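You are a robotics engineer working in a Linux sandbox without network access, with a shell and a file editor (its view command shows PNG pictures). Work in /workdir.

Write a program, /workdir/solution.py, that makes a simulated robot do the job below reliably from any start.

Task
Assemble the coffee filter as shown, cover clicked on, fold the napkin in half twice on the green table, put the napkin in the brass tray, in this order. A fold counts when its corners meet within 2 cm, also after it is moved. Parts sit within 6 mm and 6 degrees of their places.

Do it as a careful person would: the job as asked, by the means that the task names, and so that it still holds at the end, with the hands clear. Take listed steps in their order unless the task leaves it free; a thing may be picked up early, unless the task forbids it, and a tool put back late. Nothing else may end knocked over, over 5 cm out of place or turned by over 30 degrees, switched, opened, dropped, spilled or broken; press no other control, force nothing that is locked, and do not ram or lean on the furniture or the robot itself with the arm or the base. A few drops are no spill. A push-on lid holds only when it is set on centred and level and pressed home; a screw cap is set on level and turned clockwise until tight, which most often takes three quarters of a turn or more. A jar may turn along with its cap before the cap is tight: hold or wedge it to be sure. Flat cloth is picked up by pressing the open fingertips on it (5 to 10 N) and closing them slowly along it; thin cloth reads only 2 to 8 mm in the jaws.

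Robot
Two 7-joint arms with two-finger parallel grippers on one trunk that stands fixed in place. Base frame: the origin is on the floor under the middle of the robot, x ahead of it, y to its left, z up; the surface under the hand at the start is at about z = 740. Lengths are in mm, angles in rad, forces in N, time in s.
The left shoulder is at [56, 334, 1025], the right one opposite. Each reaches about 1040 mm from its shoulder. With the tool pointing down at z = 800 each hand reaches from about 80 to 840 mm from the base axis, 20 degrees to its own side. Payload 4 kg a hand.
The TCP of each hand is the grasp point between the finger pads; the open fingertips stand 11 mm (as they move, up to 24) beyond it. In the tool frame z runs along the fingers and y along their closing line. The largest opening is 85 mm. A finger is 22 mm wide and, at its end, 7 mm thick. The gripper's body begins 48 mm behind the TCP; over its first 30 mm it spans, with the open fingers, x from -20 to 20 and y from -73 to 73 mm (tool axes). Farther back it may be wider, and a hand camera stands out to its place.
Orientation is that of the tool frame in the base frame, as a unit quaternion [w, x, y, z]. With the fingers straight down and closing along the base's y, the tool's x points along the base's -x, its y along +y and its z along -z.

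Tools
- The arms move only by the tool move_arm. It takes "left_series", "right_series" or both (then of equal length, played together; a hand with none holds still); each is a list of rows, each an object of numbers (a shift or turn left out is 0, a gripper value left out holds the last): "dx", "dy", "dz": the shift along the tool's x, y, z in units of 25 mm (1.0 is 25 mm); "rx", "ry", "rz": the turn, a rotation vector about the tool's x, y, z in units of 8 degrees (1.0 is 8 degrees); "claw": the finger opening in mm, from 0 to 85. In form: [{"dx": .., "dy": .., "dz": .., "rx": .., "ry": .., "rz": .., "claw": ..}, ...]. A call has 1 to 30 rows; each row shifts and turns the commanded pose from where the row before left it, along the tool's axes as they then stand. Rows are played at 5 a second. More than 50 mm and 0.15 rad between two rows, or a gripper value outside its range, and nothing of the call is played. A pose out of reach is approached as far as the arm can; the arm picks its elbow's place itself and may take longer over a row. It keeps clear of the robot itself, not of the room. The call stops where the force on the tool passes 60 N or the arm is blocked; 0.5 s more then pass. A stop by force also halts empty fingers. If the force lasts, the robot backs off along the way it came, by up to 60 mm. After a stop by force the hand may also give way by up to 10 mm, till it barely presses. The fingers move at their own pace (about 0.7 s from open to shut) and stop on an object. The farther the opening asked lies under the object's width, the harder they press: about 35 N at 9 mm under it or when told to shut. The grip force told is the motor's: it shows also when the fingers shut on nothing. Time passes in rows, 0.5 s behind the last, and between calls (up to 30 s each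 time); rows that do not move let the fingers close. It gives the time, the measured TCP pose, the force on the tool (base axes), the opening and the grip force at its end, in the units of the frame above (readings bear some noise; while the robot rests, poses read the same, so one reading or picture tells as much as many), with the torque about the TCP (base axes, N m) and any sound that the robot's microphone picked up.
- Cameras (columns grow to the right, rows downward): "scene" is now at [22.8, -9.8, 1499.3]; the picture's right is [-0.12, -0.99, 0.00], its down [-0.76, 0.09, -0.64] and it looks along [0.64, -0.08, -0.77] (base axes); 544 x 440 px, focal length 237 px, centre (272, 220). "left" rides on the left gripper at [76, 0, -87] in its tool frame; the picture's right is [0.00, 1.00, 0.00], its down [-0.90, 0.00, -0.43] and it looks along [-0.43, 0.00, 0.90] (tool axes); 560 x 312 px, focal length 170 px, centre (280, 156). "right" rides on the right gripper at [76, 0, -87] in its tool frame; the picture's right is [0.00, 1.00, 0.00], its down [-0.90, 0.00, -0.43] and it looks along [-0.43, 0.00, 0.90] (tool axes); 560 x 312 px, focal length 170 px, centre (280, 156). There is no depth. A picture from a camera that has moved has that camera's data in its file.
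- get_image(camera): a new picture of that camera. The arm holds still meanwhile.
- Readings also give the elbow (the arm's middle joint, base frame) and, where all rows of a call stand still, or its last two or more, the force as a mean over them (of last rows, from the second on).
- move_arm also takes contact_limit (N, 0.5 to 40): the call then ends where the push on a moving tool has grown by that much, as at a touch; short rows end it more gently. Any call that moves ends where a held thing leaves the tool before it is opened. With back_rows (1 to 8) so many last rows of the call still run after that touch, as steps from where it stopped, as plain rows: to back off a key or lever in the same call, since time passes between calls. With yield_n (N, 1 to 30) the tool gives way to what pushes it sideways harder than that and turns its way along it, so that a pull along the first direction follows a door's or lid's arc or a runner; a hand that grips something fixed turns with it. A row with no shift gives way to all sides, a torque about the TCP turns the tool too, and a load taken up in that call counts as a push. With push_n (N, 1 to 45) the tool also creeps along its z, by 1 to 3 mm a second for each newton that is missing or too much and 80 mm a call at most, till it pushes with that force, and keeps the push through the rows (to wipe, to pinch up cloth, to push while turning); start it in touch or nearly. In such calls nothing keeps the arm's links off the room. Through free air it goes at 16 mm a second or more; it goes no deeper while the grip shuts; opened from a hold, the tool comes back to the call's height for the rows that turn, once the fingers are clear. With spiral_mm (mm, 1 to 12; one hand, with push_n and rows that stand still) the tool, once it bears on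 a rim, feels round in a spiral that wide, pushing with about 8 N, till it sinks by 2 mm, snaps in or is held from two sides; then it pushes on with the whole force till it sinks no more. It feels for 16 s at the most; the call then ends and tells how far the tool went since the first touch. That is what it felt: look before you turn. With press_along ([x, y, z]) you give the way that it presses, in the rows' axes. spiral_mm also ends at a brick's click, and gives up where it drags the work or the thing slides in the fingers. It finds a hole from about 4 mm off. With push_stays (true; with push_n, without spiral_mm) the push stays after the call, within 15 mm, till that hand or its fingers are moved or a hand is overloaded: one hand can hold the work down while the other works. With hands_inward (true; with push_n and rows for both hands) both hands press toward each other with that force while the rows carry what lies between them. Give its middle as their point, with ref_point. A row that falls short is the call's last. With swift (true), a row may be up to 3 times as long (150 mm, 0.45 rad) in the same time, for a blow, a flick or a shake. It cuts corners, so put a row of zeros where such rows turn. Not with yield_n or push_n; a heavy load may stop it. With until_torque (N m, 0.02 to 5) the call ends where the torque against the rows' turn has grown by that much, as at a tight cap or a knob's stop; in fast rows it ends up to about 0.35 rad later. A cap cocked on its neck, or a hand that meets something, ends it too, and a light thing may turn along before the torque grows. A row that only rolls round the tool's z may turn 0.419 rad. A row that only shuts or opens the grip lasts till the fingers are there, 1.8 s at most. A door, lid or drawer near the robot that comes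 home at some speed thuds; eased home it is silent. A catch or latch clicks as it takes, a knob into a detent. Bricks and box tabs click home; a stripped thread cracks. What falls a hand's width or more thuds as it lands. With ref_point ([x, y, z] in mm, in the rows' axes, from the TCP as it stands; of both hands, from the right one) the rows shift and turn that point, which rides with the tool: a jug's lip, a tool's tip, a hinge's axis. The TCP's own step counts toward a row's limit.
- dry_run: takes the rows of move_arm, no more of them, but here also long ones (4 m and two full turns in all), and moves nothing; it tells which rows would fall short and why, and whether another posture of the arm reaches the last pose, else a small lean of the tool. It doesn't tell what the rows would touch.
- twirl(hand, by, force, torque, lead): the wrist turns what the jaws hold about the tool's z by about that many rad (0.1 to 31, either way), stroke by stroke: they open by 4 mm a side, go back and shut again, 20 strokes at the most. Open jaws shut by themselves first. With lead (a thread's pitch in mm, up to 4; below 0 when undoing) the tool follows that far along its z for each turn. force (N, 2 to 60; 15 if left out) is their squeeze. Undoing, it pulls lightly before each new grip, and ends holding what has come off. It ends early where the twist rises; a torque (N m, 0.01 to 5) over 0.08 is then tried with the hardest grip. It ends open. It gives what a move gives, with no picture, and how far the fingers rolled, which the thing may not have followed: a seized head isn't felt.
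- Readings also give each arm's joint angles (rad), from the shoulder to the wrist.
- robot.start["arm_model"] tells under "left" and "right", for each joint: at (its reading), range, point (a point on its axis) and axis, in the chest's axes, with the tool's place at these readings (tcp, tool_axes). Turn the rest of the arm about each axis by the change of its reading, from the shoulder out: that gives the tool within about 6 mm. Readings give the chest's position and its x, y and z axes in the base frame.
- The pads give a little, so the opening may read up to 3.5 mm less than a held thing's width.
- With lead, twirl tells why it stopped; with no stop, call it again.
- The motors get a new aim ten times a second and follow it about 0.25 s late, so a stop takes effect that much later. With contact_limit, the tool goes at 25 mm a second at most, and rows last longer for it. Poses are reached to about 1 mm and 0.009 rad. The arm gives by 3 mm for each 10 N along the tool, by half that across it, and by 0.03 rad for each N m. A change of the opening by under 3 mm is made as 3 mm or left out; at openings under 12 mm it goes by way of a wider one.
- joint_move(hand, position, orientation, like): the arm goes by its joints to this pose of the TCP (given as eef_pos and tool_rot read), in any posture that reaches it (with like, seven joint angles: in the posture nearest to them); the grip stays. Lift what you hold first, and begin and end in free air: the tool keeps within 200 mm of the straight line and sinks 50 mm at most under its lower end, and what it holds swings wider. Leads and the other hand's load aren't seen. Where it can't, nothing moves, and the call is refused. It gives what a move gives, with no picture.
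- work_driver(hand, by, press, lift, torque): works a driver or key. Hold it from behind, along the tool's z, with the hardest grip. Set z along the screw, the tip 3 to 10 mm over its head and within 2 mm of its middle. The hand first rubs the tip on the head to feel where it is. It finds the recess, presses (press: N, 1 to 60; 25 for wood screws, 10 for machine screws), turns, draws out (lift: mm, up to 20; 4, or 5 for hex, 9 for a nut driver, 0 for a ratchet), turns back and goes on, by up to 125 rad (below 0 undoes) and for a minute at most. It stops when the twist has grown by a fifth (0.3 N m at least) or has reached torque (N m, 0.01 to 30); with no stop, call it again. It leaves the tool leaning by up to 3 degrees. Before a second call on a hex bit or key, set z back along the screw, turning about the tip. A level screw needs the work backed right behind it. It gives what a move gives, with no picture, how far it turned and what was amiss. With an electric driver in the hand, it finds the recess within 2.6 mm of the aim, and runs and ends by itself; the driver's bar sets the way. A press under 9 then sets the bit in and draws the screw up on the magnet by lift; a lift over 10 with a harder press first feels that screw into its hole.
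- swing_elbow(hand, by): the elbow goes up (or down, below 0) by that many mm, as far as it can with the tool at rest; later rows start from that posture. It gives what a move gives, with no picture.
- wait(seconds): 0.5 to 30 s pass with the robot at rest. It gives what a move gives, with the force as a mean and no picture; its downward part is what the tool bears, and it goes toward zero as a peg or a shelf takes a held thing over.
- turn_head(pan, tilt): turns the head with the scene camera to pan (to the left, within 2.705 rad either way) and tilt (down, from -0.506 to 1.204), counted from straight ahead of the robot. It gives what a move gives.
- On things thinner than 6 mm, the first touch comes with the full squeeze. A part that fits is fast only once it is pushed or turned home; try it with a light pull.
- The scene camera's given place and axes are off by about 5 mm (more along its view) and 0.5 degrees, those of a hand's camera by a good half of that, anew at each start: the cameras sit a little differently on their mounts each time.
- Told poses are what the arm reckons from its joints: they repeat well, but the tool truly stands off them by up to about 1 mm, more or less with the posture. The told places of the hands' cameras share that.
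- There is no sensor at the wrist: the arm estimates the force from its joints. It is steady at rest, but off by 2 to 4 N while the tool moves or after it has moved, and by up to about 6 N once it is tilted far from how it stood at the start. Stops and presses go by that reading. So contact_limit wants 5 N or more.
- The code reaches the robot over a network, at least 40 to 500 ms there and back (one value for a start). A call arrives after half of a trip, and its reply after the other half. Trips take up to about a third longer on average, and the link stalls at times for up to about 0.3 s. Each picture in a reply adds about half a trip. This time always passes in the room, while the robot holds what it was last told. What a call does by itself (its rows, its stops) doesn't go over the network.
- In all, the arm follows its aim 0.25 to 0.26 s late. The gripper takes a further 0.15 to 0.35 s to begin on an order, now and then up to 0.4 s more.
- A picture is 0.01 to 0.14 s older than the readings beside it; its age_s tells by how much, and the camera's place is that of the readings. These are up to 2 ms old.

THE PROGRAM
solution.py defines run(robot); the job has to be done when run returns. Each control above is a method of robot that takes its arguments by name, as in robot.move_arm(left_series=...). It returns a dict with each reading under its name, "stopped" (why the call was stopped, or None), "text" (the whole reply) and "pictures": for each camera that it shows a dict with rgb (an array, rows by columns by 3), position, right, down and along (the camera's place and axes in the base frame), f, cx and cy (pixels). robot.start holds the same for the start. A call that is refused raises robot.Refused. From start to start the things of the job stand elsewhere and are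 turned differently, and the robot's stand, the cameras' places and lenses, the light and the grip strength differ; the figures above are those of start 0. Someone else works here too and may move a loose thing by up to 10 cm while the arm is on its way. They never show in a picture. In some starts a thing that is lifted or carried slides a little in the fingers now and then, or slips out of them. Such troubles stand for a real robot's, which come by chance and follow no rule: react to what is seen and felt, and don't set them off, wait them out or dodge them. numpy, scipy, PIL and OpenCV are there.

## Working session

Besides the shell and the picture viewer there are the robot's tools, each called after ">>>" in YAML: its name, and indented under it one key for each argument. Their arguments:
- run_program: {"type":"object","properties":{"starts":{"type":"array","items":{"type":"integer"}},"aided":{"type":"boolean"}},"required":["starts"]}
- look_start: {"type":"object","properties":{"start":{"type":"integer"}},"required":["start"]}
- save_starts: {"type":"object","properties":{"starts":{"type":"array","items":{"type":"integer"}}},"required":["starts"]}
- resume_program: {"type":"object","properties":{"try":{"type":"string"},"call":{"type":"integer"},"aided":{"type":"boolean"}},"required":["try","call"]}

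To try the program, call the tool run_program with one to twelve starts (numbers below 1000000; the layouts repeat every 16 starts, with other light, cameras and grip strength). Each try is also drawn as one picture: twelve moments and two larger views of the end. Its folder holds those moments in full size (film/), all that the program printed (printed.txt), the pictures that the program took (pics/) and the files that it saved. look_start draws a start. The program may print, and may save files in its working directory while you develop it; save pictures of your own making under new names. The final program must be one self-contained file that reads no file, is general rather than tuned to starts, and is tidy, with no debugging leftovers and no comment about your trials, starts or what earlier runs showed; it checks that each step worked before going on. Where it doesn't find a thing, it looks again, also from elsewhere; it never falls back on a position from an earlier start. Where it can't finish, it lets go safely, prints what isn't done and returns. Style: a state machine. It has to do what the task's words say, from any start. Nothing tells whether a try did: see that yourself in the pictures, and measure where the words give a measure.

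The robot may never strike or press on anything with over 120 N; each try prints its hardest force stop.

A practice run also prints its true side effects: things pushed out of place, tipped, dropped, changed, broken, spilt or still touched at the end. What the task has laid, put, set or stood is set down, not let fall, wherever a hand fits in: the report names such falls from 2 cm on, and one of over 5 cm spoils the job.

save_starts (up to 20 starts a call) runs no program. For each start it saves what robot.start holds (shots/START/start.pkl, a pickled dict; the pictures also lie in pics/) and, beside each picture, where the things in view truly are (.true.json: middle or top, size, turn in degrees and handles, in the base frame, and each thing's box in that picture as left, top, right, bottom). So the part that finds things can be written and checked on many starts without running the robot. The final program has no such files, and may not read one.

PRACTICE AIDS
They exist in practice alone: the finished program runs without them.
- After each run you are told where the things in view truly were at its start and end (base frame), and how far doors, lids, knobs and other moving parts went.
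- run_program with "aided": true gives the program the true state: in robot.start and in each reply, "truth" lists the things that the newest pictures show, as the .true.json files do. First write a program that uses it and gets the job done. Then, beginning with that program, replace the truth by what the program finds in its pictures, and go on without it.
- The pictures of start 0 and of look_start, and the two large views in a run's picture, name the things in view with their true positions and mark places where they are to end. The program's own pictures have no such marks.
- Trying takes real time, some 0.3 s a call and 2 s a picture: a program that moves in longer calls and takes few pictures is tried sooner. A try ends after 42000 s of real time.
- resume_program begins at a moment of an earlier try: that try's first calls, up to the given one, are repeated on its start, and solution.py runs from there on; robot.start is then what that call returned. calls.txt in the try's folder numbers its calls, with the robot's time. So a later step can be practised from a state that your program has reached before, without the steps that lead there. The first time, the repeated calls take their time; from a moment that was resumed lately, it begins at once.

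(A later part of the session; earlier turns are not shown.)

```bash
cd /workdir; cat src/70_fold.py src/80_napkin.py
```

```text
# ---------------------------------------------------------------- the ways of the folds
#
# First fold: the napkin is pinched at both ends of its midline and lifted, so that its halves hang side by side.
# It is laid down as a strip, which is then turned till its left open corner stands over the table's edge.
# Second fold: the right hand takes that corner by its faces, the left keeps the end of the first fold; the strip
# is laid out anew and doubled.  The pack is drawn to the edge, taken by all four corners and carried to the tray.

LAID, TURNED, DOUBLED = -90.0, -32.0, -15.0  # headings of the strip's long open side
OVERHANG = 28.0  # how far a corner stands over the table's edge to be taken
PINCH, JAWS = 44.0, 60.0  # openings before a pinch and before a grip by the faces
SAG, PITCH = 20.0, 33.0  # while the strip hangs: how far the left hand sinks and the right hand pitches
MEET = (-5, 3)  # where the held corner is aimed at, from the lying one, as the cloth settles when it is let go


def frame(corner, angle):
    """The folded napkin's frame: at its open corner, x along the long open side, y toward the first fold."""
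    return Pose(at(corner, 0), turn(Z, angle))


def spot(origin, along, across, height=0.0):
    return origin.p + origin.R @ [along, across, height]


def shifted(origin, along, across, height=0.0):
    return Pose(spot(origin, along, across, height), origin.R)


def border(origin, length):
    """Points around a napkin that is folded to this length."""
    steps = np.linspace(0, 1, 9)
    return np.array([spot(origin, length * a, HALF * b, 2) for t in steps for a, b in ((t, 0), (t, 1), (0, t), (1, t))])


def leaning(lean, yaw=0.0):
    """Fingers pointing down and to the left, one above the other."""
    return turn(Z, yaw) @ turn(X, lean) @ down(180)


def pinch_pose(hand, point, angle, height):
    return Pose(at(point, height + tip_length(PINCH)), down(angle + 90 * SIDE[hand]), PINCH)


def laying_poses(hand, laid, lean, span=2 * (HALF - INSET)):
    """From hanging the napkin beyond the table's edge to laying it down as a strip, fold last."""
    along, lean, last = (31, 15, 20) if hand == 'left' else (31 + span, lean, 25)
    way = ((-29, 185, 0), (-29, 115, 0), (26, 80, 0.5), (108, 38, 1), (142, last, 1))
    return [tip_pose(spot(laid, along, across, height), turn(Y, lean * share) @ down(90 * SIDE[hand]))
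            for across, height, share in way]


def pin_pose(strip, height):
    """The right hand with its fingertips on the far end of the strip."""
    return Pose(spot(strip, 314, 44, height + tip_length(50)), strip.R @ down(-25), 50)


def entry_poses(corner, edge, what, overhang=OVERHANG):
    """From above a corner that stands over the table's edge to having the lower finger under it."""
    deep, aside = (15, 60) if what == 'strip' else (19, 48)
    tip = np.array([min(corner[0] + overhang, edge) - 15.5, corner[1] + deep, 0])
    way = ((aside, 60, 30), (aside, 20, 33), (aside - 4, -24, 38), (0, -24, 41), (0, 6, 45))
    return [lower_tip_pose(at(tip - back * Y, height), leaning(lean), JAWS) for back, height, lean in way]


def spreading_frames(turned, doubled):
    """The way of the held end while the strip is lifted, hung beyond the table's edge and laid out from there.

    With each frame goes how far the hands are then set for hanging cloth, from 0 to 1.
    """
    hanging = frame([max(doubled.p[0] - 50, BEAM + 5), doubled.p[1]], 0)
    lifting, laying = ((60, 200, 0.5), (50, 345, 1)), ((30, 215, 1), (220, 125, 0.6), (240, 115, 0.5))
    return ([(shifted(turned, along, 0, height), share) for along, height, share in lifting]
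            + [(raised(hanging, height), 1) for height in (345, 335, 240)]
            + [(shifted(doubled, along, 0, height), share) for along, height, share in laying])


def doubling_frames(bottom):
    """The way of the held end back over the lying end, whose open corner is bottom."""
    way = ((160, 135, 0.5), (100, 115, 0.4), (33, 50, 0), (5, 16, 0), (0, 8, 0))
    return [(shifted(bottom, along + MEET[0], MEET[1], height), share) for along, height, share in way]


def holding_poses(hands, turned, frames):
    """The ways of both hands, which took hold of the turned strip, while its end goes through these frames.

    For hanging cloth the left hand sinks, as it holds further in, and the right hand pitches, so that the two
    layers do not bend round its finger and shift.
    """
    ways = {hand: [] for hand in HANDS}
    for to, share in frames:
        left, right = (carried(hands[hand], turned, to) for hand in HANDS)
        ways['left'].append(raised(left, -SAG * min(2 * share, 1)))
        ways['right'].append(tip_pose(tip_of(right), turn(to.R[:, 1], share * PITCH) @ right.R))
    return ways


def drag_poses(pack, goal, height=0.0):
    """Where the lower fingertip begins and ends to draw the pack to goal without turning it."""
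    start = spot(pack, HALF / 2, HALF / 2, height) + 50 * unit(goal - pack.p)
    return [lower_tip_pose(tip, leaning(45, 20), 30) for tip in (start, start + goal - pack.p)]


def lifting_poses(hand, pack):
    """The right hand's way while it lifts the pack by its corner, till the pack hangs free."""
    inward = pack.R @ [1, 1, 0]
    return [hand._replace(p=hand.p + by * inward + height * Z) for by, height in ((10, 50), (35, 95), (80, 170), (100, 260))]


def tray_poses(tray, angle, leans):
    """The right hand's way while it lowers the hanging pack along the tray's diagonal, its sides at this heading."""
    diagonal = turn(Z, angle + 45) @ X
    way = ((150, 269, 0), (150, 239, 0), (100, 194, 0.3), (-60, 54, 1), (-95, 36, 1))
    return [tip_pose(at(tray + along * diagonal, height), leaning(np.interp(share, (0, 1), leans), angle - DOUBLED))
            for along, height, share in way]


def release_poses(pose, lift):
    """The leaning right hand opens a little and draws its lower finger out from under the cloth."""
    tip, back = tip_of(pose), -unit(flat(pose.R[:, 2]))
    return [lower_tip_pose(point, pose.R, 16) for point in [tip] * 4 + [tip + 38 * back, tip + 42 * back + lift * Z]]


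def crowding(room, left=(), right=(), cloth=(), claw=20, ignore=()):
    """A measure of how near these poses and this cloth come to the things on the table and to the arms' limits."""
    margins = [room.gap(np.concatenate(cloth), 0) + 10] if len(cloth) else []
    for hand, poses in (('left', left), ('right', right)):
        if poses:
            margins += [room.clearance(poses, claw, ignore), reach_margin(hand, poses) + 10]
    return sum(max(25 - margin, 0) ** 2 for margin in margins)


def plan_strip(room, y):
    """Where to lay the strip and where to turn it to, and the right hand's lean as it lays it."""
    options = []
    for y_turned in np.arange(y - 200, y + 260, 15):
        turned = frame([room.edge - OVERHANG, y_turned], TURNED)
        entry = crowding(room, right=entry_poses(turned.p, room.edge, 'strip'), claw=JAWS)
        for offset in (74, 45, 105):
            laid = frame([room.edge + 4, y_turned + offset], LAID)
            frames = between([laid, turned], 2)
            left = laying_poses('left', laid, 0)
            cost = entry + crowding(room, left + [carried(left[-1], laid, to) for to in frames],
                                    [pin_pose(to, 0) for to in frames], [border(to, 2 * HALF) for to in frames])
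            cost += abs(offset - 74) + abs(laid.p[1] - HALF - y) / 10
            for lean in (45, 40, 35, 30, 25):
                right = laying_poses('right', laid, lean)
                options.append((cost + crowding(room, right=right + [backed(right[-1], 25)]) + 8 * (45 - lean), lean, laid, turned))
    log('plan strip', min(option[0] for option in options))
    return min(options, key=lambda option: option[0])[1:]


def plan_pack(room, end_poses, turned):
    """Where to lay the strip out for the second fold, and where to draw the pack's corner over the edge."""
    lasts = [at([room.edge - OVERHANG, y], 0) for y in np.arange(turned.p[1] - 260, turned.p[1] + 200, 15)]
    entries = [crowding(room, right=entry_poses(last, room.edge, 'pack'), claw=JAWS,
                        cloth=[border(frame(last, DOUBLED), HALF)]) for last in lasts]
    options = []
    for y in np.arange(turned.p[1] - 200, turned.p[1] + 50, 15):
        doubled = frame([room.edge - 40, y], DOUBLED)
        pack = shifted(doubled, 85, 35)
        ways = end_poses(spreading_frames(turned, doubled)[1:] + doubling_frames(pack))
        cost = crowding(room, between(ways['left'], 2), between(ways['right'], 2), [border(shifted(pack, -20, 0), HALF + 40)], 8)
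        options += [(cost + entry + abs(pack.p[1] - 40 - last[1]) + abs(y + 40 - turned.p[1]) / 10, doubled, frame(last, DOUBLED))
                    for last, entry in zip(lasts, entries)]
    log('plan pack', min(option[0] for option in options))
    return min(options, key=lambda option: option[0])[1:]


def plan_tray(room, tray, angle):
    """The best way to lay the pack into the tray."""
    options = []
    for quarter, skew, leans in product((0, -90, 90), (0, -6, 6, -12, 12), product((45, 35, 25), (45, 38, 31))):
        way = tray_poses(tray, angle + quarter + skew, leans)
        cost = crowding(room, right=way + release_poses(way[-1], 60)[3:], claw=16, ignore=['tray'])
        options.append((cost + 5 * abs(skew) + abs(quarter) / 3 + 2 * (45 - leans[0]) + 5 * (45 - leans[1]), way))
        if options[-1][0] == min(o[0] for o in options): best = (round(options[-1][0]), quarter, skew, leans)
    log('plan tray', best)
    return min(options, key=lambda option: option[0])[1]


class NapkinStates(FilterStates):
    """The states that fold the napkin twice and put it in the tray."""

    def __init__(self, robot):
        super().__init__(robot)
        self.tray = self.tray_angle = None
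        self.angle = 0.0
        self.folds = 0
        self.corner = None  # the folded napkin's frame, where it was last seen or put
        self.goal = None  # where that frame has to be for the next step
        self.overhang = OVERHANG
        self.gripped = None  # the hands' poses as the right one shut on a corner

    def check_hold(self, *hands):
        nap(self)
        for hand in hands:
            if self.arms.opening(hand) < 0.8:
                raise Slipped(f'the napkin is not in the {hand} hand')

    def corner_in(self, view, guess, sides=(60, 60), rough=False):
        """The napkin's corner near guess, or None."""
        outline = cloth_outline(view, guess.p, 170)
        corner = fit_corner(outline, guess, (70, 110), 60) if rough else guess
        corner = corner and fit_corner(outline, Pose(corner.p, guess.R), sides)
        nap(self, corner, guess)
        return corner

    def note_tray(self, tray, angle):
        self.tray, self.tray_angle = tray, angle
        self.room.put_tray(tray, angle)

    def find_napkin(self):
        """Clear the view, and look where the tray and the open napkin lie."""
        self.arms.slack = 20
        self.park(*HANDS)
        self.note_tray(*self.look_around(lambda view: find_tray(view, self.room.edge), 'tray')[0])
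        (self.napkin, self.angle, sides), _ = self.look_around(lambda view: find_cloth(view, self.room.edge), 'napkin')
        log('cloth', self.napkin, self.angle, sides)
        if sides.min() < 1.75 * HALF:
            raise Trouble('the napkin does not lie open')
        return self.pinch_napkin

    def pinch_napkin(self):
        """Pinch the open napkin at both ends of its midline, and lift it a little."""
        arms, middle, angle = self.arms, self.napkin, self.angle
        points = {hand: middle + turn(Z, angle) @ Y * SIDE[hand] * (HALF - INSET) for hand in HANDS}
        arms.travel(**{hand: pinch_pose(hand, points[hand], angle, 170) for hand in HANDS})
        for _ in range(3):
            arms.move(**{hand: [pinch_pose(hand, points[hand], angle, 18)] for hand in HANDS})
            outlines = {hand: cloth_outline(self.look(hand), middle, 260) for hand in HANDS}
            before = points
            points = {hand: pinch_point(outlines[hand], middle, turn(Z, angle) @ Y * SIDE[hand]) for hand in HANDS}
            if any(point is None for point in points.values()):
                raise Trouble('the napkin is not where it was')
            middle, angle = (points['left'] + points['right']) / 2, heading(points['left'] - points['right']) - 90.9
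            nap(self, points=points, angle=angle)
            if max(norm(points[hand] - before[hand]) for hand in HANDS) < 12:
                break
        self.napkin, self.angle = middle, angle
        arms.move(**{hand: [pinch_pose(hand, points[hand], angle, height) for height in (13.5, 6.5, 3)] for hand in HANDS})
        openings = [PINCH] * 3 + list(np.linspace(PINCH, 13, 7)[1:]) + [0]
        arms.move(**{hand: [arms.aim[hand]._replace(claw=claw) for claw in openings] for hand in HANDS}, push_n=8)
        self.check_hold(*HANDS)
        arms.move(**{hand: [Pose(at(arms.aim[hand].p, 70), arms.aim[hand].R)] for hand in HANDS}, step=25)
        for hand in HANDS:
            arms.resync(hand)
        self.check_hold(*HANDS)
        return self.lay_strip

    def put_napkin_down(self):
        """Lower the hands that are shut to the table, and open them."""
        arms = self.arms
        shut = {hand: arms.aim[hand] for hand in HANDS if arms.opening(hand) < 12}
        if shut:
            nearest, _, lowest = np.min([tip_of(pose) for pose in shut.values()], axis=0)
            ahead, sink = max(self.room.edge + 60 - nearest, 0) * X, max(lowest - TABLE - 15, 0) * Z
            arms.move(**{hand: [pose._replace(p=pose.p + ahead)] for hand, pose in shut.items()}, step=20)
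            arms.move(**{hand: [pose._replace(p=pose.p + ahead - sink)] for hand, pose in shut.items()}, contact_limit=10)
            arms.move(**{hand: [arms.aim[hand]._replace(claw=PINCH)] * 4 for hand in shut})
        return self.find_napkin

    def lay_strip(self):
        """Lift the napkin till its halves hang side by side, and lay it down folded, wiping it over the table's edge."""
        arms = self.arms
        lean, self.corner, self.goal = plan_strip(self.room, self.napkin[1])
        span = norm(arms.aim['left'].p - arms.aim['right'].p)
        back = turn(Z, self.angle) @ X * (self.room.edge - 25 - self.napkin[0])
        ways = {}
        for hand in HANDS:
            top = arms.aim[hand]._replace(p=at(arms.aim[hand].p, 204))
            ways[hand] = [top, top._replace(p=top.p + back + 5 * Z), *laying_poses(hand, self.corner, lean, span)]
        arms.move(**{hand: way[:4] for hand, way in ways.items()}, step=25)
        self.check_hold(*HANDS)
        arms.move(**{hand: way[4:] for hand, way in ways.items()}, step=20)
        self.check_hold(*HANDS)
        arms.claw('right', 20)
        arms.move(right=[backed(arms.aim['right'], 25)], step=25)
        self.folds = 1
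        return self.turn_strip

    def turn_strip(self):
        """Slide the strip round, held by the left hand and pinned by the right, till its corner is over the edge."""
        arms, now, goal = self.arms, self.corner, self.goal
        self.go('right', pin_pose(now, 45), lowest=60)
        arms.move(right=[pin_pose(now, height) for height in (13, 6, 3)])
        arms.move(right=[arms.aim['right']] * 3, push_n=7)
        count = int(norm(pin_pose(now, 0).p - pin_pose(goal, 0).p) / 11) + 3
        frames = [blend(now, goal, (1 - np.cos(t)) / 2) for t in np.linspace(0, np.pi, count + 1)[1:]]
        arms.move(**{hand: [carried(arms.aim[hand], now, to) for to in frames] for hand in HANDS})
        self.corner = goal
        arms.shift('right', 20 * Z, step=20)
        self.go('right', entry_poses(goal.p, self.room.edge, 'strip')[0])
        corner = self.corner_in(self.look('right'), goal, (110, 100))
        if corner is None:
            raise Trouble("the napkin's corner is not where it should be")
        self.corner = frame(corner.p, TURNED)
        return self.grip_strip if -8 < corner.p[0] - goal.p[0] < 4 else self.turn_strip

    def find_corner(self):
        """Look for the folded napkin's open corner anew, with the right hand out of the way."""
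        self.park('right')
        self.corner, _ = self.look_around(lambda view: self.corner_in(view, self.corner, (90, 110), True), "napkin's corner")
        return self.turn_strip if self.folds == 1 else self.draw_pack

    def grip_faces(self, what):
        """Bring the lower finger under the overhanging corner, lift it a little and shut the upper finger on it."""
        arms = self.arms
        self.gripped = None
        above, *way, lifted = entry_poses(self.corner.p, self.room.edge, what, self.overhang)
        self.go('right', above, lowest=70)
        if arms.move(right=way, step=10, contact_limit=15):
            self.room.edge -= 2
            raise Trouble("the hand met the table's edge")
        arms.move(right=[lifted], step=6)
        tip = lifted.p + lifted.R @ [0, -np.sign(lifted.R[2, 1]) * JAWS / 2, tip_length(JAWS)]
        shut = lower_tip_pose(tip, lifted.R, 2)._replace(claw=0)
        arms.move(right=[lower_tip_pose(tip, lifted.R, claw) for claw in (50, 40, 31, 22, 13)] + [shut] * 4)
        self.gripped = dict(arms.aim)
        self.check_hold('right')

    def check_layers(self):
        if cloth_at_edge(self.look('scene'), self.room.edge, self.corner.p[1]):
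            raise Trouble('a layer of the napkin was left behind')

    def let_go(self, lift):
        self.arms.move(right=release_poses(self.arms.aim['right'], lift), step=12)

    def give_corner_back(self):
        """Put the corner down where it was taken, to take it again with more of it over the table's edge."""
        if self.gripped:
            self.arms.move(**{hand: [pose] for hand, pose in self.gripped.items()}, step=15)
        self.gripped = None
        self.let_go(70)
        self.overhang = OVERHANG + 4
        self.goal = self.goal._replace(p=at([self.room.edge - self.overhang, self.goal.p[1]], 0))
        if self.folds == 2:
            self.drag(self.corner.p + 70 * X)
        return self.find_corner

    def end_poses(self, frames):
        """The hands' ways while the strip's held end goes through these frames."""
        level = {hand: raised(self.gripped[hand], -by) for hand, by in (('left', 16), ('right', 6))}
        return holding_poses(level, self.corner, frames)

    def carry_end(self, frames):
        self.arms.move(**self.end_poses(frames), step=25)
        self.check_hold(*HANDS)

    def grip_strip(self):
        """Take both layers of the strip's open corner, and lift that end a little."""
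        self.grip_faces('strip')
        self.carry_end([(shifted(self.corner, 15, 0, 70), 0)])
        self.check_layers()
        return self.double_strip

    def double_strip(self):
        """Lay the strip out anew by its held end, and bring that end back onto the other."""
        arms = self.arms
        doubled, self.goal = plan_pack(self.room, self.end_poses, self.corner)
        frames = spreading_frames(self.corner, doubled)
        for part in (frames[:3], frames[3:5], frames[5:]):
            self.carry_end(part)
        guess = frame(doubled.p + [46, 22, 0], DOUBLED - 3)
        bottom, _ = self.look_around(lambda view: self.corner_in(view, guess, rough=True), "napkin's lying end")
        for part, creep, sides in ((slice(0, 2), 10, (60, 60)), (slice(2, 3), 5, (40, 90))):
            self.carry_end(doubling_frames(frame(bottom.p, DOUBLED))[part])
            guess = shifted(bottom, creep, 0)
            bottom = self.corner_in(self.look('scene'), guess, sides) or guess
        self.carry_end(doubling_frames(frame(bottom.p, DOUBLED))[3:])
        self.let_go(20)
        arms.claw('left', 20, rows=1)
        arms.shift('left', 40 * Z, step=20)
        self.corner, self.folds, self.overhang = bottom, 2, OVERHANG
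        self.park('left')
        return self.draw_pack

    def drag(self, goal):
        """Press a fingertip on the pack and draw it till its open corner is at goal."""
        arms = self.arms
        start, end = drag_poses(self.corner, goal)
        self.go('right', raised(start, 45), lowest=70)
        arms.move(right=[raised(start, 15)], step=25)
        if not arms.move(right=[raised(start, -10)], step=3, contact_limit=6):
            raise Trouble('the folded napkin was not felt')
        arms.move(right=[end._replace(p=at(end.p, arms.aim['right'].p[2] - TABLE))], step=8)
        self.corner = self.corner._replace(p=goal)
        arms.shift('right', 30 * Z, step=15)

    def draw_pack(self):
        """Look at the pack from close by, and draw it till its open corner stands over the table's edge."""
        self.go('right', lower_tip_pose(spot(self.corner, 0, -20, 70), leaning(25, 20), 30), lowest=70)
        corner = self.corner_in(self.look('right'), self.corner)
        if corner is None:
            raise Trouble("the napkin's corner is not where it should be")
        self.corner = corner
        self.drag(self.goal.p)
        return self.grip_pack

    def grip_pack(self):
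        """Take all four layers of the pack's open corner, and lift it."""
        self.grip_faces('pack')
        way = lifting_poses(self.arms.aim['right'], self.corner)
        self.arms.move(right=way[:2], step=25)
        self.check_layers()
        self.arms.move(right=way[2:], step=25)
        self.check_hold('right')
        return self.carry_pack

    def carry_pack(self):
        """Carry the pack to the tray by its corner, lower it along the tray's diagonal and let go."""
        arms = self.arms
        for _ in range(3):
            way = plan_tray(self.room, self.tray, self.tray_angle)
            arms.move(right=way[:1], step=30)
            self.check_hold('right')
            tray, angle = find_tray(self.look('scene'), self.room.edge) or (self.tray, self.tray_angle)
            log('tray again', tray - self.tray, angle - self.tray_angle)
            if norm(tray - self.tray) < 15 and abs((angle - self.tray_angle + 45) % 90 - 45) < 8:
                break
            self.note_tray(tray, angle)
        arms.move(right=way[1:], step=20)
        self.check_hold('right')
        self.let_go(60)
        return self.check_tray

    def check_tray(self):
        """Take the hands away, and see that the napkin lies folded in the tray."""
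        self.park(*HANDS)
        (middle, _, sides), view = self.look_around(lambda view: find_cloth(view, self.room.edge), 'napkin')
        tray, angle = find_tray(view, self.room.edge) or (self.tray, self.tray_angle)
        nap(self, tray=True); log('final', (middle - tray) @ turn(Z, angle), sides, tray - self.tray)
        if np.abs(sides - HALF).max() > 45:
            raise Trouble('the napkin does not lie folded')
        if np.abs((middle - tray) @ turn(Z, angle)).max() > 45:
            raise Trouble('the napkin does not lie in the tray')
```

```bash
cd /workdir; cat src/20_view.py src/30_find.py
```

```text
# ---------------------------------------------------------------- pictures

class Chart:
    """A square map of a level plane; rows run along x, columns along y."""

    def __init__(self, centre, half, cell=1.0, height=0.0):
        self.cell = cell
        self.corner = at(centre, height) - [half, half, 0]
        index = np.arange(int(2 * half / cell) + 1)
        self.points = self.place(np.stack(np.meshgrid(index, index, indexing='ij'), -1))

    def place(self, index):
        index = np.asarray(index, float)
        return self.corner + self.cell * (index[..., :1] * X + index[..., 1:] * Y)


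def gripper_pieces(claw):
    """Corner points, in the tool's frame, of convex pieces that cover the gripper."""
    tip, half = tip_length(claw), claw / 2
    knuckle = [(20, half + 25, tip - 45), (20, half - 1, tip - 45)]
    finger = [(12, half - 1, tip + 1), (12, half + 11, tip + 1), *knuckle]
    link = [*knuckle, (20, 0.2 * claw + 58, -80), (20, 5, -80)]
    body = [(38, 0, -72), (30, 30, -72), (20, 0, -52), (20, 25, -52)]
    return [np.array([(x * front, y * side, z) for x, y, z in piece for front in (1, -1)])
            for piece in (finger, link, body) for side in (1, -1)]


class View:
    """A picture with its camera's place, corrected by the error of the camera's mount."""

    def __init__(self, camera, picture, mount, hand=None):
        self.camera, self.picture, self.hand = camera, picture, hand
        self.rgb = picture['rgb'].astype(np.float32)
        self.focal, self.centre = picture['f'], np.array([picture['cx'], picture['cy']], float)
        self.remount(mount)

    def remount(self, mount):
        axes = np.array([self.picture[name] for name in ('right', 'down', 'along')], float).T
        self.place = np.array(self.picture['position'], float) + axes @ mount[:3]
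        self.axes = Rotation.from_matrix(axes).as_matrix() @ turn(mount[3:], 1)

    def project(self, points):
        local = (points - self.place) @ self.axes
        return self.centre + self.focal * local[..., :2] / np.maximum(local[..., 2:], 1e-3)

    def ground(self, pixels, height=0.0):
        """Where the rays through these pixels meet the level plane at this height."""
        slope = (pixels - self.centre) / self.focal
        rays = slope @ self.axes[:, :2].T + self.axes[:, 2]
        return self.place + rays * (TABLE + height - self.place[2]) / np.minimum(rays[..., 2:], -1e-3)

    def sample(self, image, points, outside=0.0):
        pixels = np.clip(self.project(points) - 0.5, -9, 9000).astype(np.float32)
        sheet = pixels.reshape(-1, pixels.shape[-2], 2)
        values = cv2.remap(np.asarray(image, np.float32), sheet, None, cv2.INTER_LINEAR, borderValue=outside)
        return values.reshape(pixels.shape[:-1] + image.shape[2:])

    @cached_property
    def clear(self):
        """The pixels that the camera's own gripper does not hide."""
        clear = np.ones(self.rgb.shape[:2], np.uint8)
        for piece in gripper_pieces(self.hand.claw) if self.hand else ():
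            pixels = self.project(self.hand.p + piece @ self.hand.R.T)
            cv2.fillConvexPoly(clear, cv2.convexHull(pixels.astype(np.int32)), 0)
        return clear > 0

    @cached_property
    def levels(self):
        return np.log(cv2.GaussianBlur(self.rgb, (0, 0), 0.6) + 4)

    @cached_property
    def tints(self):
        """Redness, blueness and brightness of each pixel, as logarithms relative to the table's colour."""
        level = self.levels
        tints = np.dstack([level[..., 0] - level[..., 1], level[..., 2] - level[..., 1], level[..., 1]])
        ground = self.ground(np.dstack(np.indices(tints.shape[:2])[::-1]) + 0.5)
        near = (np.abs(ground[..., 0] - 570) < 330) & (np.abs(ground[..., 1]) < 620) & self.clear
        chosen = near & (tints[..., 2] > np.log(30))
        green = chosen & (tints[..., 0] < np.percentile(tints[chosen][:, 0], 8) + 0.07)
        return tints - np.median(tints[green], axis=0)


def largest(mask):
    """The largest connected part of a mask, without holes."""
    labels, count = ndimage.label(mask)
    if not count:
        return mask
    return ndimage.binary_fill_holes(labels == 1 + np.argmax(np.bincount(labels.ravel())[1:]))


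def disc(radius):
    size = 2 * int(round(radius)) + 1
    return cv2.getStructuringElement(cv2.MORPH_ELLIPSE, (size, size))


def ramp(value, low, high):
    return np.clip((value - low) / (high - low), 0, 1)


def cloth_mask(view, chart):
    """Where the chart shows the napkin: its red squares and the pale stripes between and beside them."""
    red, blue, _ = np.moveaxis(view.sample(view.tints, chart.points), -1, 0)
    squares = ((red > 0.7) & (blue > -0.3)).astype(np.uint8)
    body = largest(cv2.morphologyEx(squares, cv2.MORPH_CLOSE, disc(14 / chart.cell)) > 0)
    around = cv2.dilate(body.astype(np.uint8), disc(12 / chart.cell)) > 0
    return largest(body | (around & (red > 0.28) & (blue > -0.3)))


def outline_shift(view, other, centre):
    """How far the napkin's outline lies in one view from where it lies in another."""
    chart = Chart(centre, 280, 2, 1)
    seen = [np.float32(each.sample(each.clear, chart.points) > 0.9) for each in (view, other)]
    signed = [np.where(cloth_mask(each, chart), part, -part) for each, part in zip((view, other), seen)]
    agreement, overlap = (cv2.matchTemplate(a, b[25:-25, 25:-25], cv2.TM_CCORR) for a, b in (signed, seen))
    return chart.place(np.unravel_index(np.argmax(agreement / (overlap + 1)), overlap.shape)) - chart.place((25, 25))


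def matches(views, centre):
    """Spots of the flat napkin's pattern that two views share: rows of the views' numbers and the two pixels."""
    charts = [Chart(centre + outline_shift(view, views[-1], centre), 190, height=1) for view in views]
    maps = [view.sample(np.log(view.rgb[..., 1] + 8), chart.points) for view, chart in zip(views, charts)]
    masks = [cloth_mask(view, chart) & (view.sample(view.clear, chart.points) > 0.9) for view, chart in zip(views, charts)]
    pairs = []
    for i, j in zip(*np.triu_indices(len(views), 1)):
        both = ndimage.binary_erosion(masks[i] & masks[j], iterations=20)
        for row, column in 44 + 21 * np.argwhere(both[44:-44:21, 44:-44:21]):
            patch = maps[i][row - 22:row + 23, column - 22:column + 23]
            score = cv2.matchTemplate(maps[j][row - 38:row + 39, column - 38:column + 39], patch, cv2.TM_CCOEFF_NORMED)
            peak = np.array(np.unravel_index(np.argmax(score), score.shape))
            if score.max() > 0.6 and 0 < peak.min() and peak.max() < 32:
                around = score[peak[0] - 1:peak[0] + 2, peak[1] - 1:peak[1] + 2]
                fine = [(a - c) / (2 * (a + c - 2 * b)) for a, b, c in (around[:, 1], around[1])]
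                pairs.append([i, j, *views[i].project(charts[i].place((row, column))),
                              *views[j].project(charts[j].place((row, column) + peak - 16 + fine))])
    return np.array(pairs).reshape(-1, 6)


def calibrate(views, centre):
    """The errors of the cameras' mounts that make all views of the flat napkin agree."""
    pairs = matches(views, centre)
    if len(pairs) < 100:
        raise Trouble('the pictures of the napkin do not agree')
    cameras = sorted({view.camera for view in views})
    usual = np.array([[3, 3, 4, 0.3, 0.3, 0.3]]) * [[1.8 if camera == 'scene' else 1] for camera in cameras]

    def misfit(errors):
        mounts = dict(zip(cameras, errors.reshape(-1, 6) * usual))
        ends = np.zeros((2, len(pairs), 3))
        for (k, view), end in product(enumerate(views), (0, 1)):
            view.remount(mounts[view.camera])
            ends[end, pairs[:, end] == k] = view.ground(pairs[pairs[:, end] == k, 2 + 2 * end:4 + 2 * end], 1)
        gaps = (ends[0] - ends[1])[:, :2] * 100 / norm(ends.std(axis=1)).mean()  # so that no fit gains by shrinking the map
        return np.concatenate([gaps.ravel(), errors])

    fit = least_squares(misfit, np.zeros(usual.size), loss='soft_l1', bounds=(-5, 5))
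    log('pairs', len(pairs), np.median(np.abs(misfit(fit.x))))
    if np.median(np.abs(misfit(fit.x))) > 0.6:
        raise Trouble('the pictures of the napkin do not agree')
    return dict(zip(cameras, fit.x.reshape(-1, 6) * usual))


# ---------------------------------------------------------------- finding things

# radius and rim: size and height of the circle seen from above; step: the height of a lower edge, if there is one;
# grip: the TCP's height over the foot when it is held; width: at that grip; seat: the foot's height in the finished filter
Part = namedtuple('Part', 'name radius rim step height grip width seat')
SAUCER = Part('saucer', 43.5, 12, None, 12, None, None, 0)
POT = Part('pot', 26.7, 60, 49, 60, 48, 54, 3)
CHAMBER = Part('chamber', 26.4, 66, 8, 66, 52, 54, 55)
PLUNGER = Part('plunger', 23.2, 2.5, None, 32, 44, 12, 87)
COVER = Part('cover', 28.5, 9, None, 25, 38, 16, 113)
FALLEN = Part('tube on its side', 29, 27, None, 54, None, 54, None)
PARTS = (SAUCER, POT, CHAMBER, PLUNGER, COVER)


def ring(inner, outer, cell):
    size = int(outer / cell) + 1
    distance = cell * np.hypot(*np.mgrid[-size:size + 1, -size:size + 1])
    kernel = ramp(distance, inner - cell / 2, inner + cell / 2) * ramp(distance, outer + cell / 2, outer - cell / 2)
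    return (kernel / kernel.sum()).astype(np.float32)


def likeness(view, part, chart):
    """How much the colours at each place of a chart are those of this part, and how well that place is seen."""
    red, blue, light = np.moveaxis(view.sample(view.tints, chart.points), -1, 0)
    brass = ramp(blue, -0.3, -0.6) * ramp(red, 0.2, 0.35) * ramp(red, 1.0, 0.8)
    other = ramp(red, 0.06, 0.14)
    own = brass if part is SAUCER else other * ramp(red, 0.8, 0.6) * (1 - brass)

    def mean(image, inner, outer):
        return cv2.filter2D(np.float32(image), -1, ring(inner, outer, chart.cell), borderType=cv2.BORDER_REPLICATE)

    score = mean(own, 28 if part is SAUCER else -9, part.radius - 2) * mean(own, part.radius - 7, part.radius - 1)
    score *= ramp(mean(1 - (brass if part is SAUCER else other), part.radius + 2, part.radius + 7), 0.1, 0.85)
    if part is not SAUCER:
        dark = mean(ramp(light, -0.45, -0.9), -9, part.radius - 3)
        higher = view.sample(view.tints[..., 2], chart.points + (COVER.height - 3 - part.rim) * Z * (part is COVER))
        knob = ramp(mean(higher, 12, 20) - mean(higher, -9, 5), 0.25, 0.7)
        score *= {CHAMBER: 0.2 + 0.8 * dark, COVER: 0.3 + 0.7 * knob}.get(part, 1 - 0.8 * dark)
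    steepness = (view.place[2] - TABLE) / norm(chart.points - view.place)
    return score, ramp(mean(view.sample(view.clear, chart.points), -9, part.radius + 5), 0.9, 1) * steepness ** 3


def likely_places(views, part, centre, half):
    """The places that have the colours of this part: how likely each is, its rim's middle and how well each view shows it."""
    chart = Chart(centre, half + part.radius, 3, part.rim)
    scores, weights = np.swapaxes([likeness(view, part, chart) for view in views], 0, 1)
    score = (scores * weights).sum(0) / (0.08 + weights.sum(0))
    return [(score[i, j], chart.points[i, j], weights[:, i, j])
            for i, j in np.argwhere((score == ndimage.maximum_filter(score, 11)) & (score > 0.2))]


def apart(place, others):
    return all(norm(flat(place - other)) > 48 for other in others)


def find_parts(views, parts, centre, half, taken=()):
    """Where these parts stand, away from the places taken; those that are not seen are left out."""
    offers = []
    for part in parts:
        for score, rim, weights in likely_places(views, part, centre, half):
            rims = [fit_rim(view, rim, part.radius, 4)[1] if weight else 0 for view, weight in zip(views, weights)]
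            offers.append((score ** 0.5 * np.average(rims, weights=weights), part, at(rim, 0)))
    found = {}
    for merit, part, place in sorted(offers, key=lambda offer: -offer[0]):
        if merit > 0.45 and part not in found and apart(place, [*taken, *found.values()]):
            found[part] = place
    return found


def find_fallen(views, part, centre, half, taken):
    """Where this tube may lie on its side, away from the places taken."""
    fits = [fit_lying(views, part, place) for _, place, _ in likely_places(views, FALLEN, centre, half) if apart(place, taken)]
    middle, _, strength = max(fits, key=lambda fit: fit[2], default=(None, 0, 0))
    log('fallen', middle, strength)
    return at(middle, 0) if strength > 0.5 and apart(middle, taken) else None


def edge_strength(view, points, across):
    """How clearly an edge or a thin bright line runs along each row of points; across leads off it."""
    pixel = norm(points.reshape(-1, 3).mean(0) - view.place) / view.focal
    inner, on, outer = (view.sample(view.levels, points + k * pixel * across) for k in (-1.3, 0, 1.3))
    tint = np.abs((outer - inner)[..., 0] - (outer - inner)[..., 1])
    ridge = np.maximum(2 * on - inner - outer, 0)[..., 1]
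    seen = view.sample(view.clear, points)
    strength = np.tanh(2 * (np.abs(outer - inner)[..., 1] + 3 * tint + ridge))
    return (strength * seen).sum(-1) / np.maximum(seen.sum(-1), 0.42 * len(across))


def spokes(first, second, arc=360, count=72):
    """Directions on an arc (degrees) around the first axis, toward the second and away from it."""
    angles = np.radians(np.linspace(-arc / 2, arc / 2, count, endpoint=False) + arc / count / 2)
    return np.outer(np.cos(angles), first) + np.outer(np.sin(angles), second)


def rim_strength(view, centres, radius, axes=np.eye(3), arc=360):
    """How clearly the picture shows circles with these centres."""
    outward = spokes(axes[:, 0], axes[:, 1], arc)
    return edge_strength(view, centres[..., None, :] + radius * outward, outward)


def fit_rim(view, centre, radius, span=6.0):
    """The centre of the level circle that the picture shows near this one, and how clear it is."""
    for cell in (span / 10, span / 40):
        centres = Chart(centre, 10 * cell, cell, centre[2] - TABLE).points
        strength = rim_strength(view, centres, radius)
        centre = centres[np.unravel_index(np.argmax(strength), strength.shape)]
    return centre, strength.max()


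def fit_held(view, part, foot, upright):
    """Where the held part's foot is and how far it has tipped (degrees), starting from the expected foot and axes."""
    best = np.zeros(3)
    fine = np.linspace(-1.6, 1.6, 9)
    for asides, ups, tips in ((np.arange(-12, 13, 1.5), np.arange(-33, 4, 1.5), np.arange(-16, 17, 4)), (fine, fine, 1.5 * fine[::2])):
        slides = best[:2] + np.stack(np.meshgrid(asides, ups), -1).reshape(-1, 2)
        found = []
        for tip in best[2] + tips:
            axes = turn(view.hand.R[:, 1], tip) @ upright
            rims = foot + slides @ upright[:, ::2].T + part.rim * upright[:, 2]
            strength = rim_strength(view, rims, part.radius, axes)
            if part.step:
                lower = rim_strength(view, rims + (part.step - part.rim) * axes[:, 2], part.radius + 0.5, axes, 150)
                strength = (2 * strength + lower) / 3
            merit = strength - 0.1 * np.tanh(norm(slides * [2, 1]) / 20) - 0.1 * np.tanh(abs(tip) / 12)
            k = np.argmax(merit)
            found.append((merit[k], strength[k], *slides[k], tip))
        strength, *best = max(found)[1:]
    return np.array(best), strength


def facing(view, middle, axis):
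    """The direction across a lying part's axis that faces the camera, and the one at right angles to both."""
    front = view.place - middle
    front = unit(front - (front @ axis) * axis)
    return front, np.cross(axis, front)


def lying_strength(view, part, middles, axis):
    """How clearly the picture shows the outline of a tube that lies along axis with its middle at these points."""
    middle = middles.reshape(-1, 3).mean(0)
    front, side = facing(view, middle, axis)
    rise = part.radius / ((view.place - middle) @ front)
    flanks = [rise * front + sign * np.sqrt(1 - rise ** 2) * side for sign in (1, -1)]
    outline = [(part.radius * flank + s * part.height * axis, flank) for flank in flanks for s in np.linspace(-0.45, 0.45, 12)]
    outline += [(part.radius * spoke + end * part.height / 2 * axis, end * axis)
                for end in (1, -1) for spoke in spokes(front, side, 130, 12)]
    points, outward = map(np.array, zip(*outline))
    points = middles[..., None, :] + points
    green = ramp(np.abs(view.tints[..., 0]), 0.14, 0.06)
    contrast = view.sample(green, points + 4 * outward) - view.sample(green, points - 4 * outward)
    return edge_strength(view, points, outward) + (contrast * view.sample(view.clear, points)).mean(-1) / 2


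def fit_lying(views, part, near):
    """The middle of a tube that lies on its side near this place, the heading of its axis and how clear it is."""
    middle, angle = at(near, part.radius), 0
    for half, cell, turns in ((45, 3, np.arange(0, 180, 10)), (4, 0.8, np.arange(-9, 10, 1.5))):
        middles = Chart(middle, half, cell, part.radius).points
        strength = np.array([np.mean([lying_strength(view, part, middles, turn(Z, angle + by) @ X) for view in views], 0)
                             for by in turns])
        k, *index = np.unravel_index(np.argmax(strength), strength.shape)
        middle, angle = middles[tuple(index)], angle + turns[k]
    return middle, angle, strength.max()


def open_end_evidence(view, part, middle, axis):
    """How much more the end toward axis looks like the lying tube's open end than the other does."""
    evidence = np.zeros(2)
    for end in (1, -1):
        front, side = facing(view, middle, axis)
        steps = middle + np.outer(part.step - part.height / 2 + np.linspace(-1.5, 1.5, 5), end * axis)
        line = edge_strength(view, steps[:, None] + part.radius * spokes(front, side, 110, 24), np.tile(axis, (24, 1))).max()
        mouth = middle + end * part.height / 2 * axis
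        slant = ramp(unit(view.place - mouth) @ axis * end, 0.1, 0.4)
        light = view.sample(view.tints[..., 2], mouth + 0.55 * part.radius * spokes(front, side)[None]).mean()
        evidence += end * np.array([line, -slant * light])
    return evidence


def edge_points(view, starts, way, length, inside):
    """Walking from each start along way: where the picture turns from one colour to the next, if it does."""
    steps = np.arange(0, length, 0.5)
    points = starts[:, None] + steps[:, None] * way
    found = []
    for line, tints, seen in zip(points, view.sample(view.tints, points), view.sample(view.clear, points)):
        ends = np.flatnonzero(~inside(tints))
        if len(ends) and 6 < ends[0] < len(steps) - 10 and seen[:ends[0] + 10].min() > 0.9:
            around = slice(max(ends[0] - 8, 0), ends[0] + 9)
            change = norm(np.gradient(tints[around] * [2, 1, 1], axis=0)) ** 2
            found.append(change @ line[around] / change.sum())
    return np.array(found).reshape(-1, 3)


def table_edge(views, x, ys):
    """The x of the table's near edge, looked for around x at these y."""
    starts = np.array([[x + 25, y, TABLE] for y in ys])
    points = np.concatenate([edge_points(view, starts, -X, 60, lambda tints: tints[:, 0] < 0.1) for view in views])
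    return np.percentile(points[:, 0], 35) - 1.3 if len(points) >= 10 else None


def napkin_and_edge(view):
    """The middle of the napkin and the x of the table's near edge, roughly."""
    chart = Chart([620, 0], 560, 4)
    cloth = cloth_mask(view, chart)
    if cloth.sum() * chart.cell ** 2 < 150 ** 2:
        return None
    green = (np.abs(view.sample(view.tints, chart.points, 1)[..., 0]) < 0.08).astype(np.uint8)
    top = largest((cv2.morphologyEx(green, cv2.MORPH_OPEN, disc(4)) > 0) | cloth)
    near = np.median(np.argmax(top, axis=0)[top.sum(0) > 15])
    return rectangle(cloth, chart)[0], chart.place([near, 0])[0]


def rectangle(mask, chart):
    """Middle, heading (within 45 degrees of x) and the two sides of the smallest rectangle around a mask."""
    if mask.sum() < 10:
        return None
    (x, y), sides, angle = cv2.minAreaRect(chart.points[mask][:, :2].astype(np.float32))
    quarters = int(np.round(angle / 90))
    return at([x, y], 0), angle - 90 * quarters, np.array(sides[::-1] if quarters % 2 else sides)


def find_tray(view, edge):
    """Middle and heading of the square that covers the most brass and the least table; a part of it may be hidden."""
    chart = Chart([edge + 250, -330], 400, 2, 14)
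    red, blue, _ = np.moveaxis(view.sample(view.tints, chart.points, 0.2), -1, 0)
    brass = (blue < -0.35) & (red > 0.15) & (chart.points[..., 0] > edge)
    evidence = np.float32(brass) - ((np.abs(red) < 0.1) & (blue > -0.2))
    middle, size = (len(evidence) - 1) / 2, int(TRAY / chart.cell) + 1
    options = []
    for angle in np.arange(-45, 45, 1.5):
        back = cv2.getRotationMatrix2D((middle, middle), angle, 1)
        score = cv2.blur(cv2.warpAffine(evidence, back, evidence.shape, flags=cv2.WARP_INVERSE_MAP), (size, size))
        row, column = np.argwhere(score > score.max() - 0.002).mean(0)
        options.append((score.max(), angle, *(back @ [column, row, 1])[::-1]))
    share, angle, *index = max(options)
    log('tray share', share)
    return (at(chart.place(index), 0), angle) if share > 0.3 else None
```

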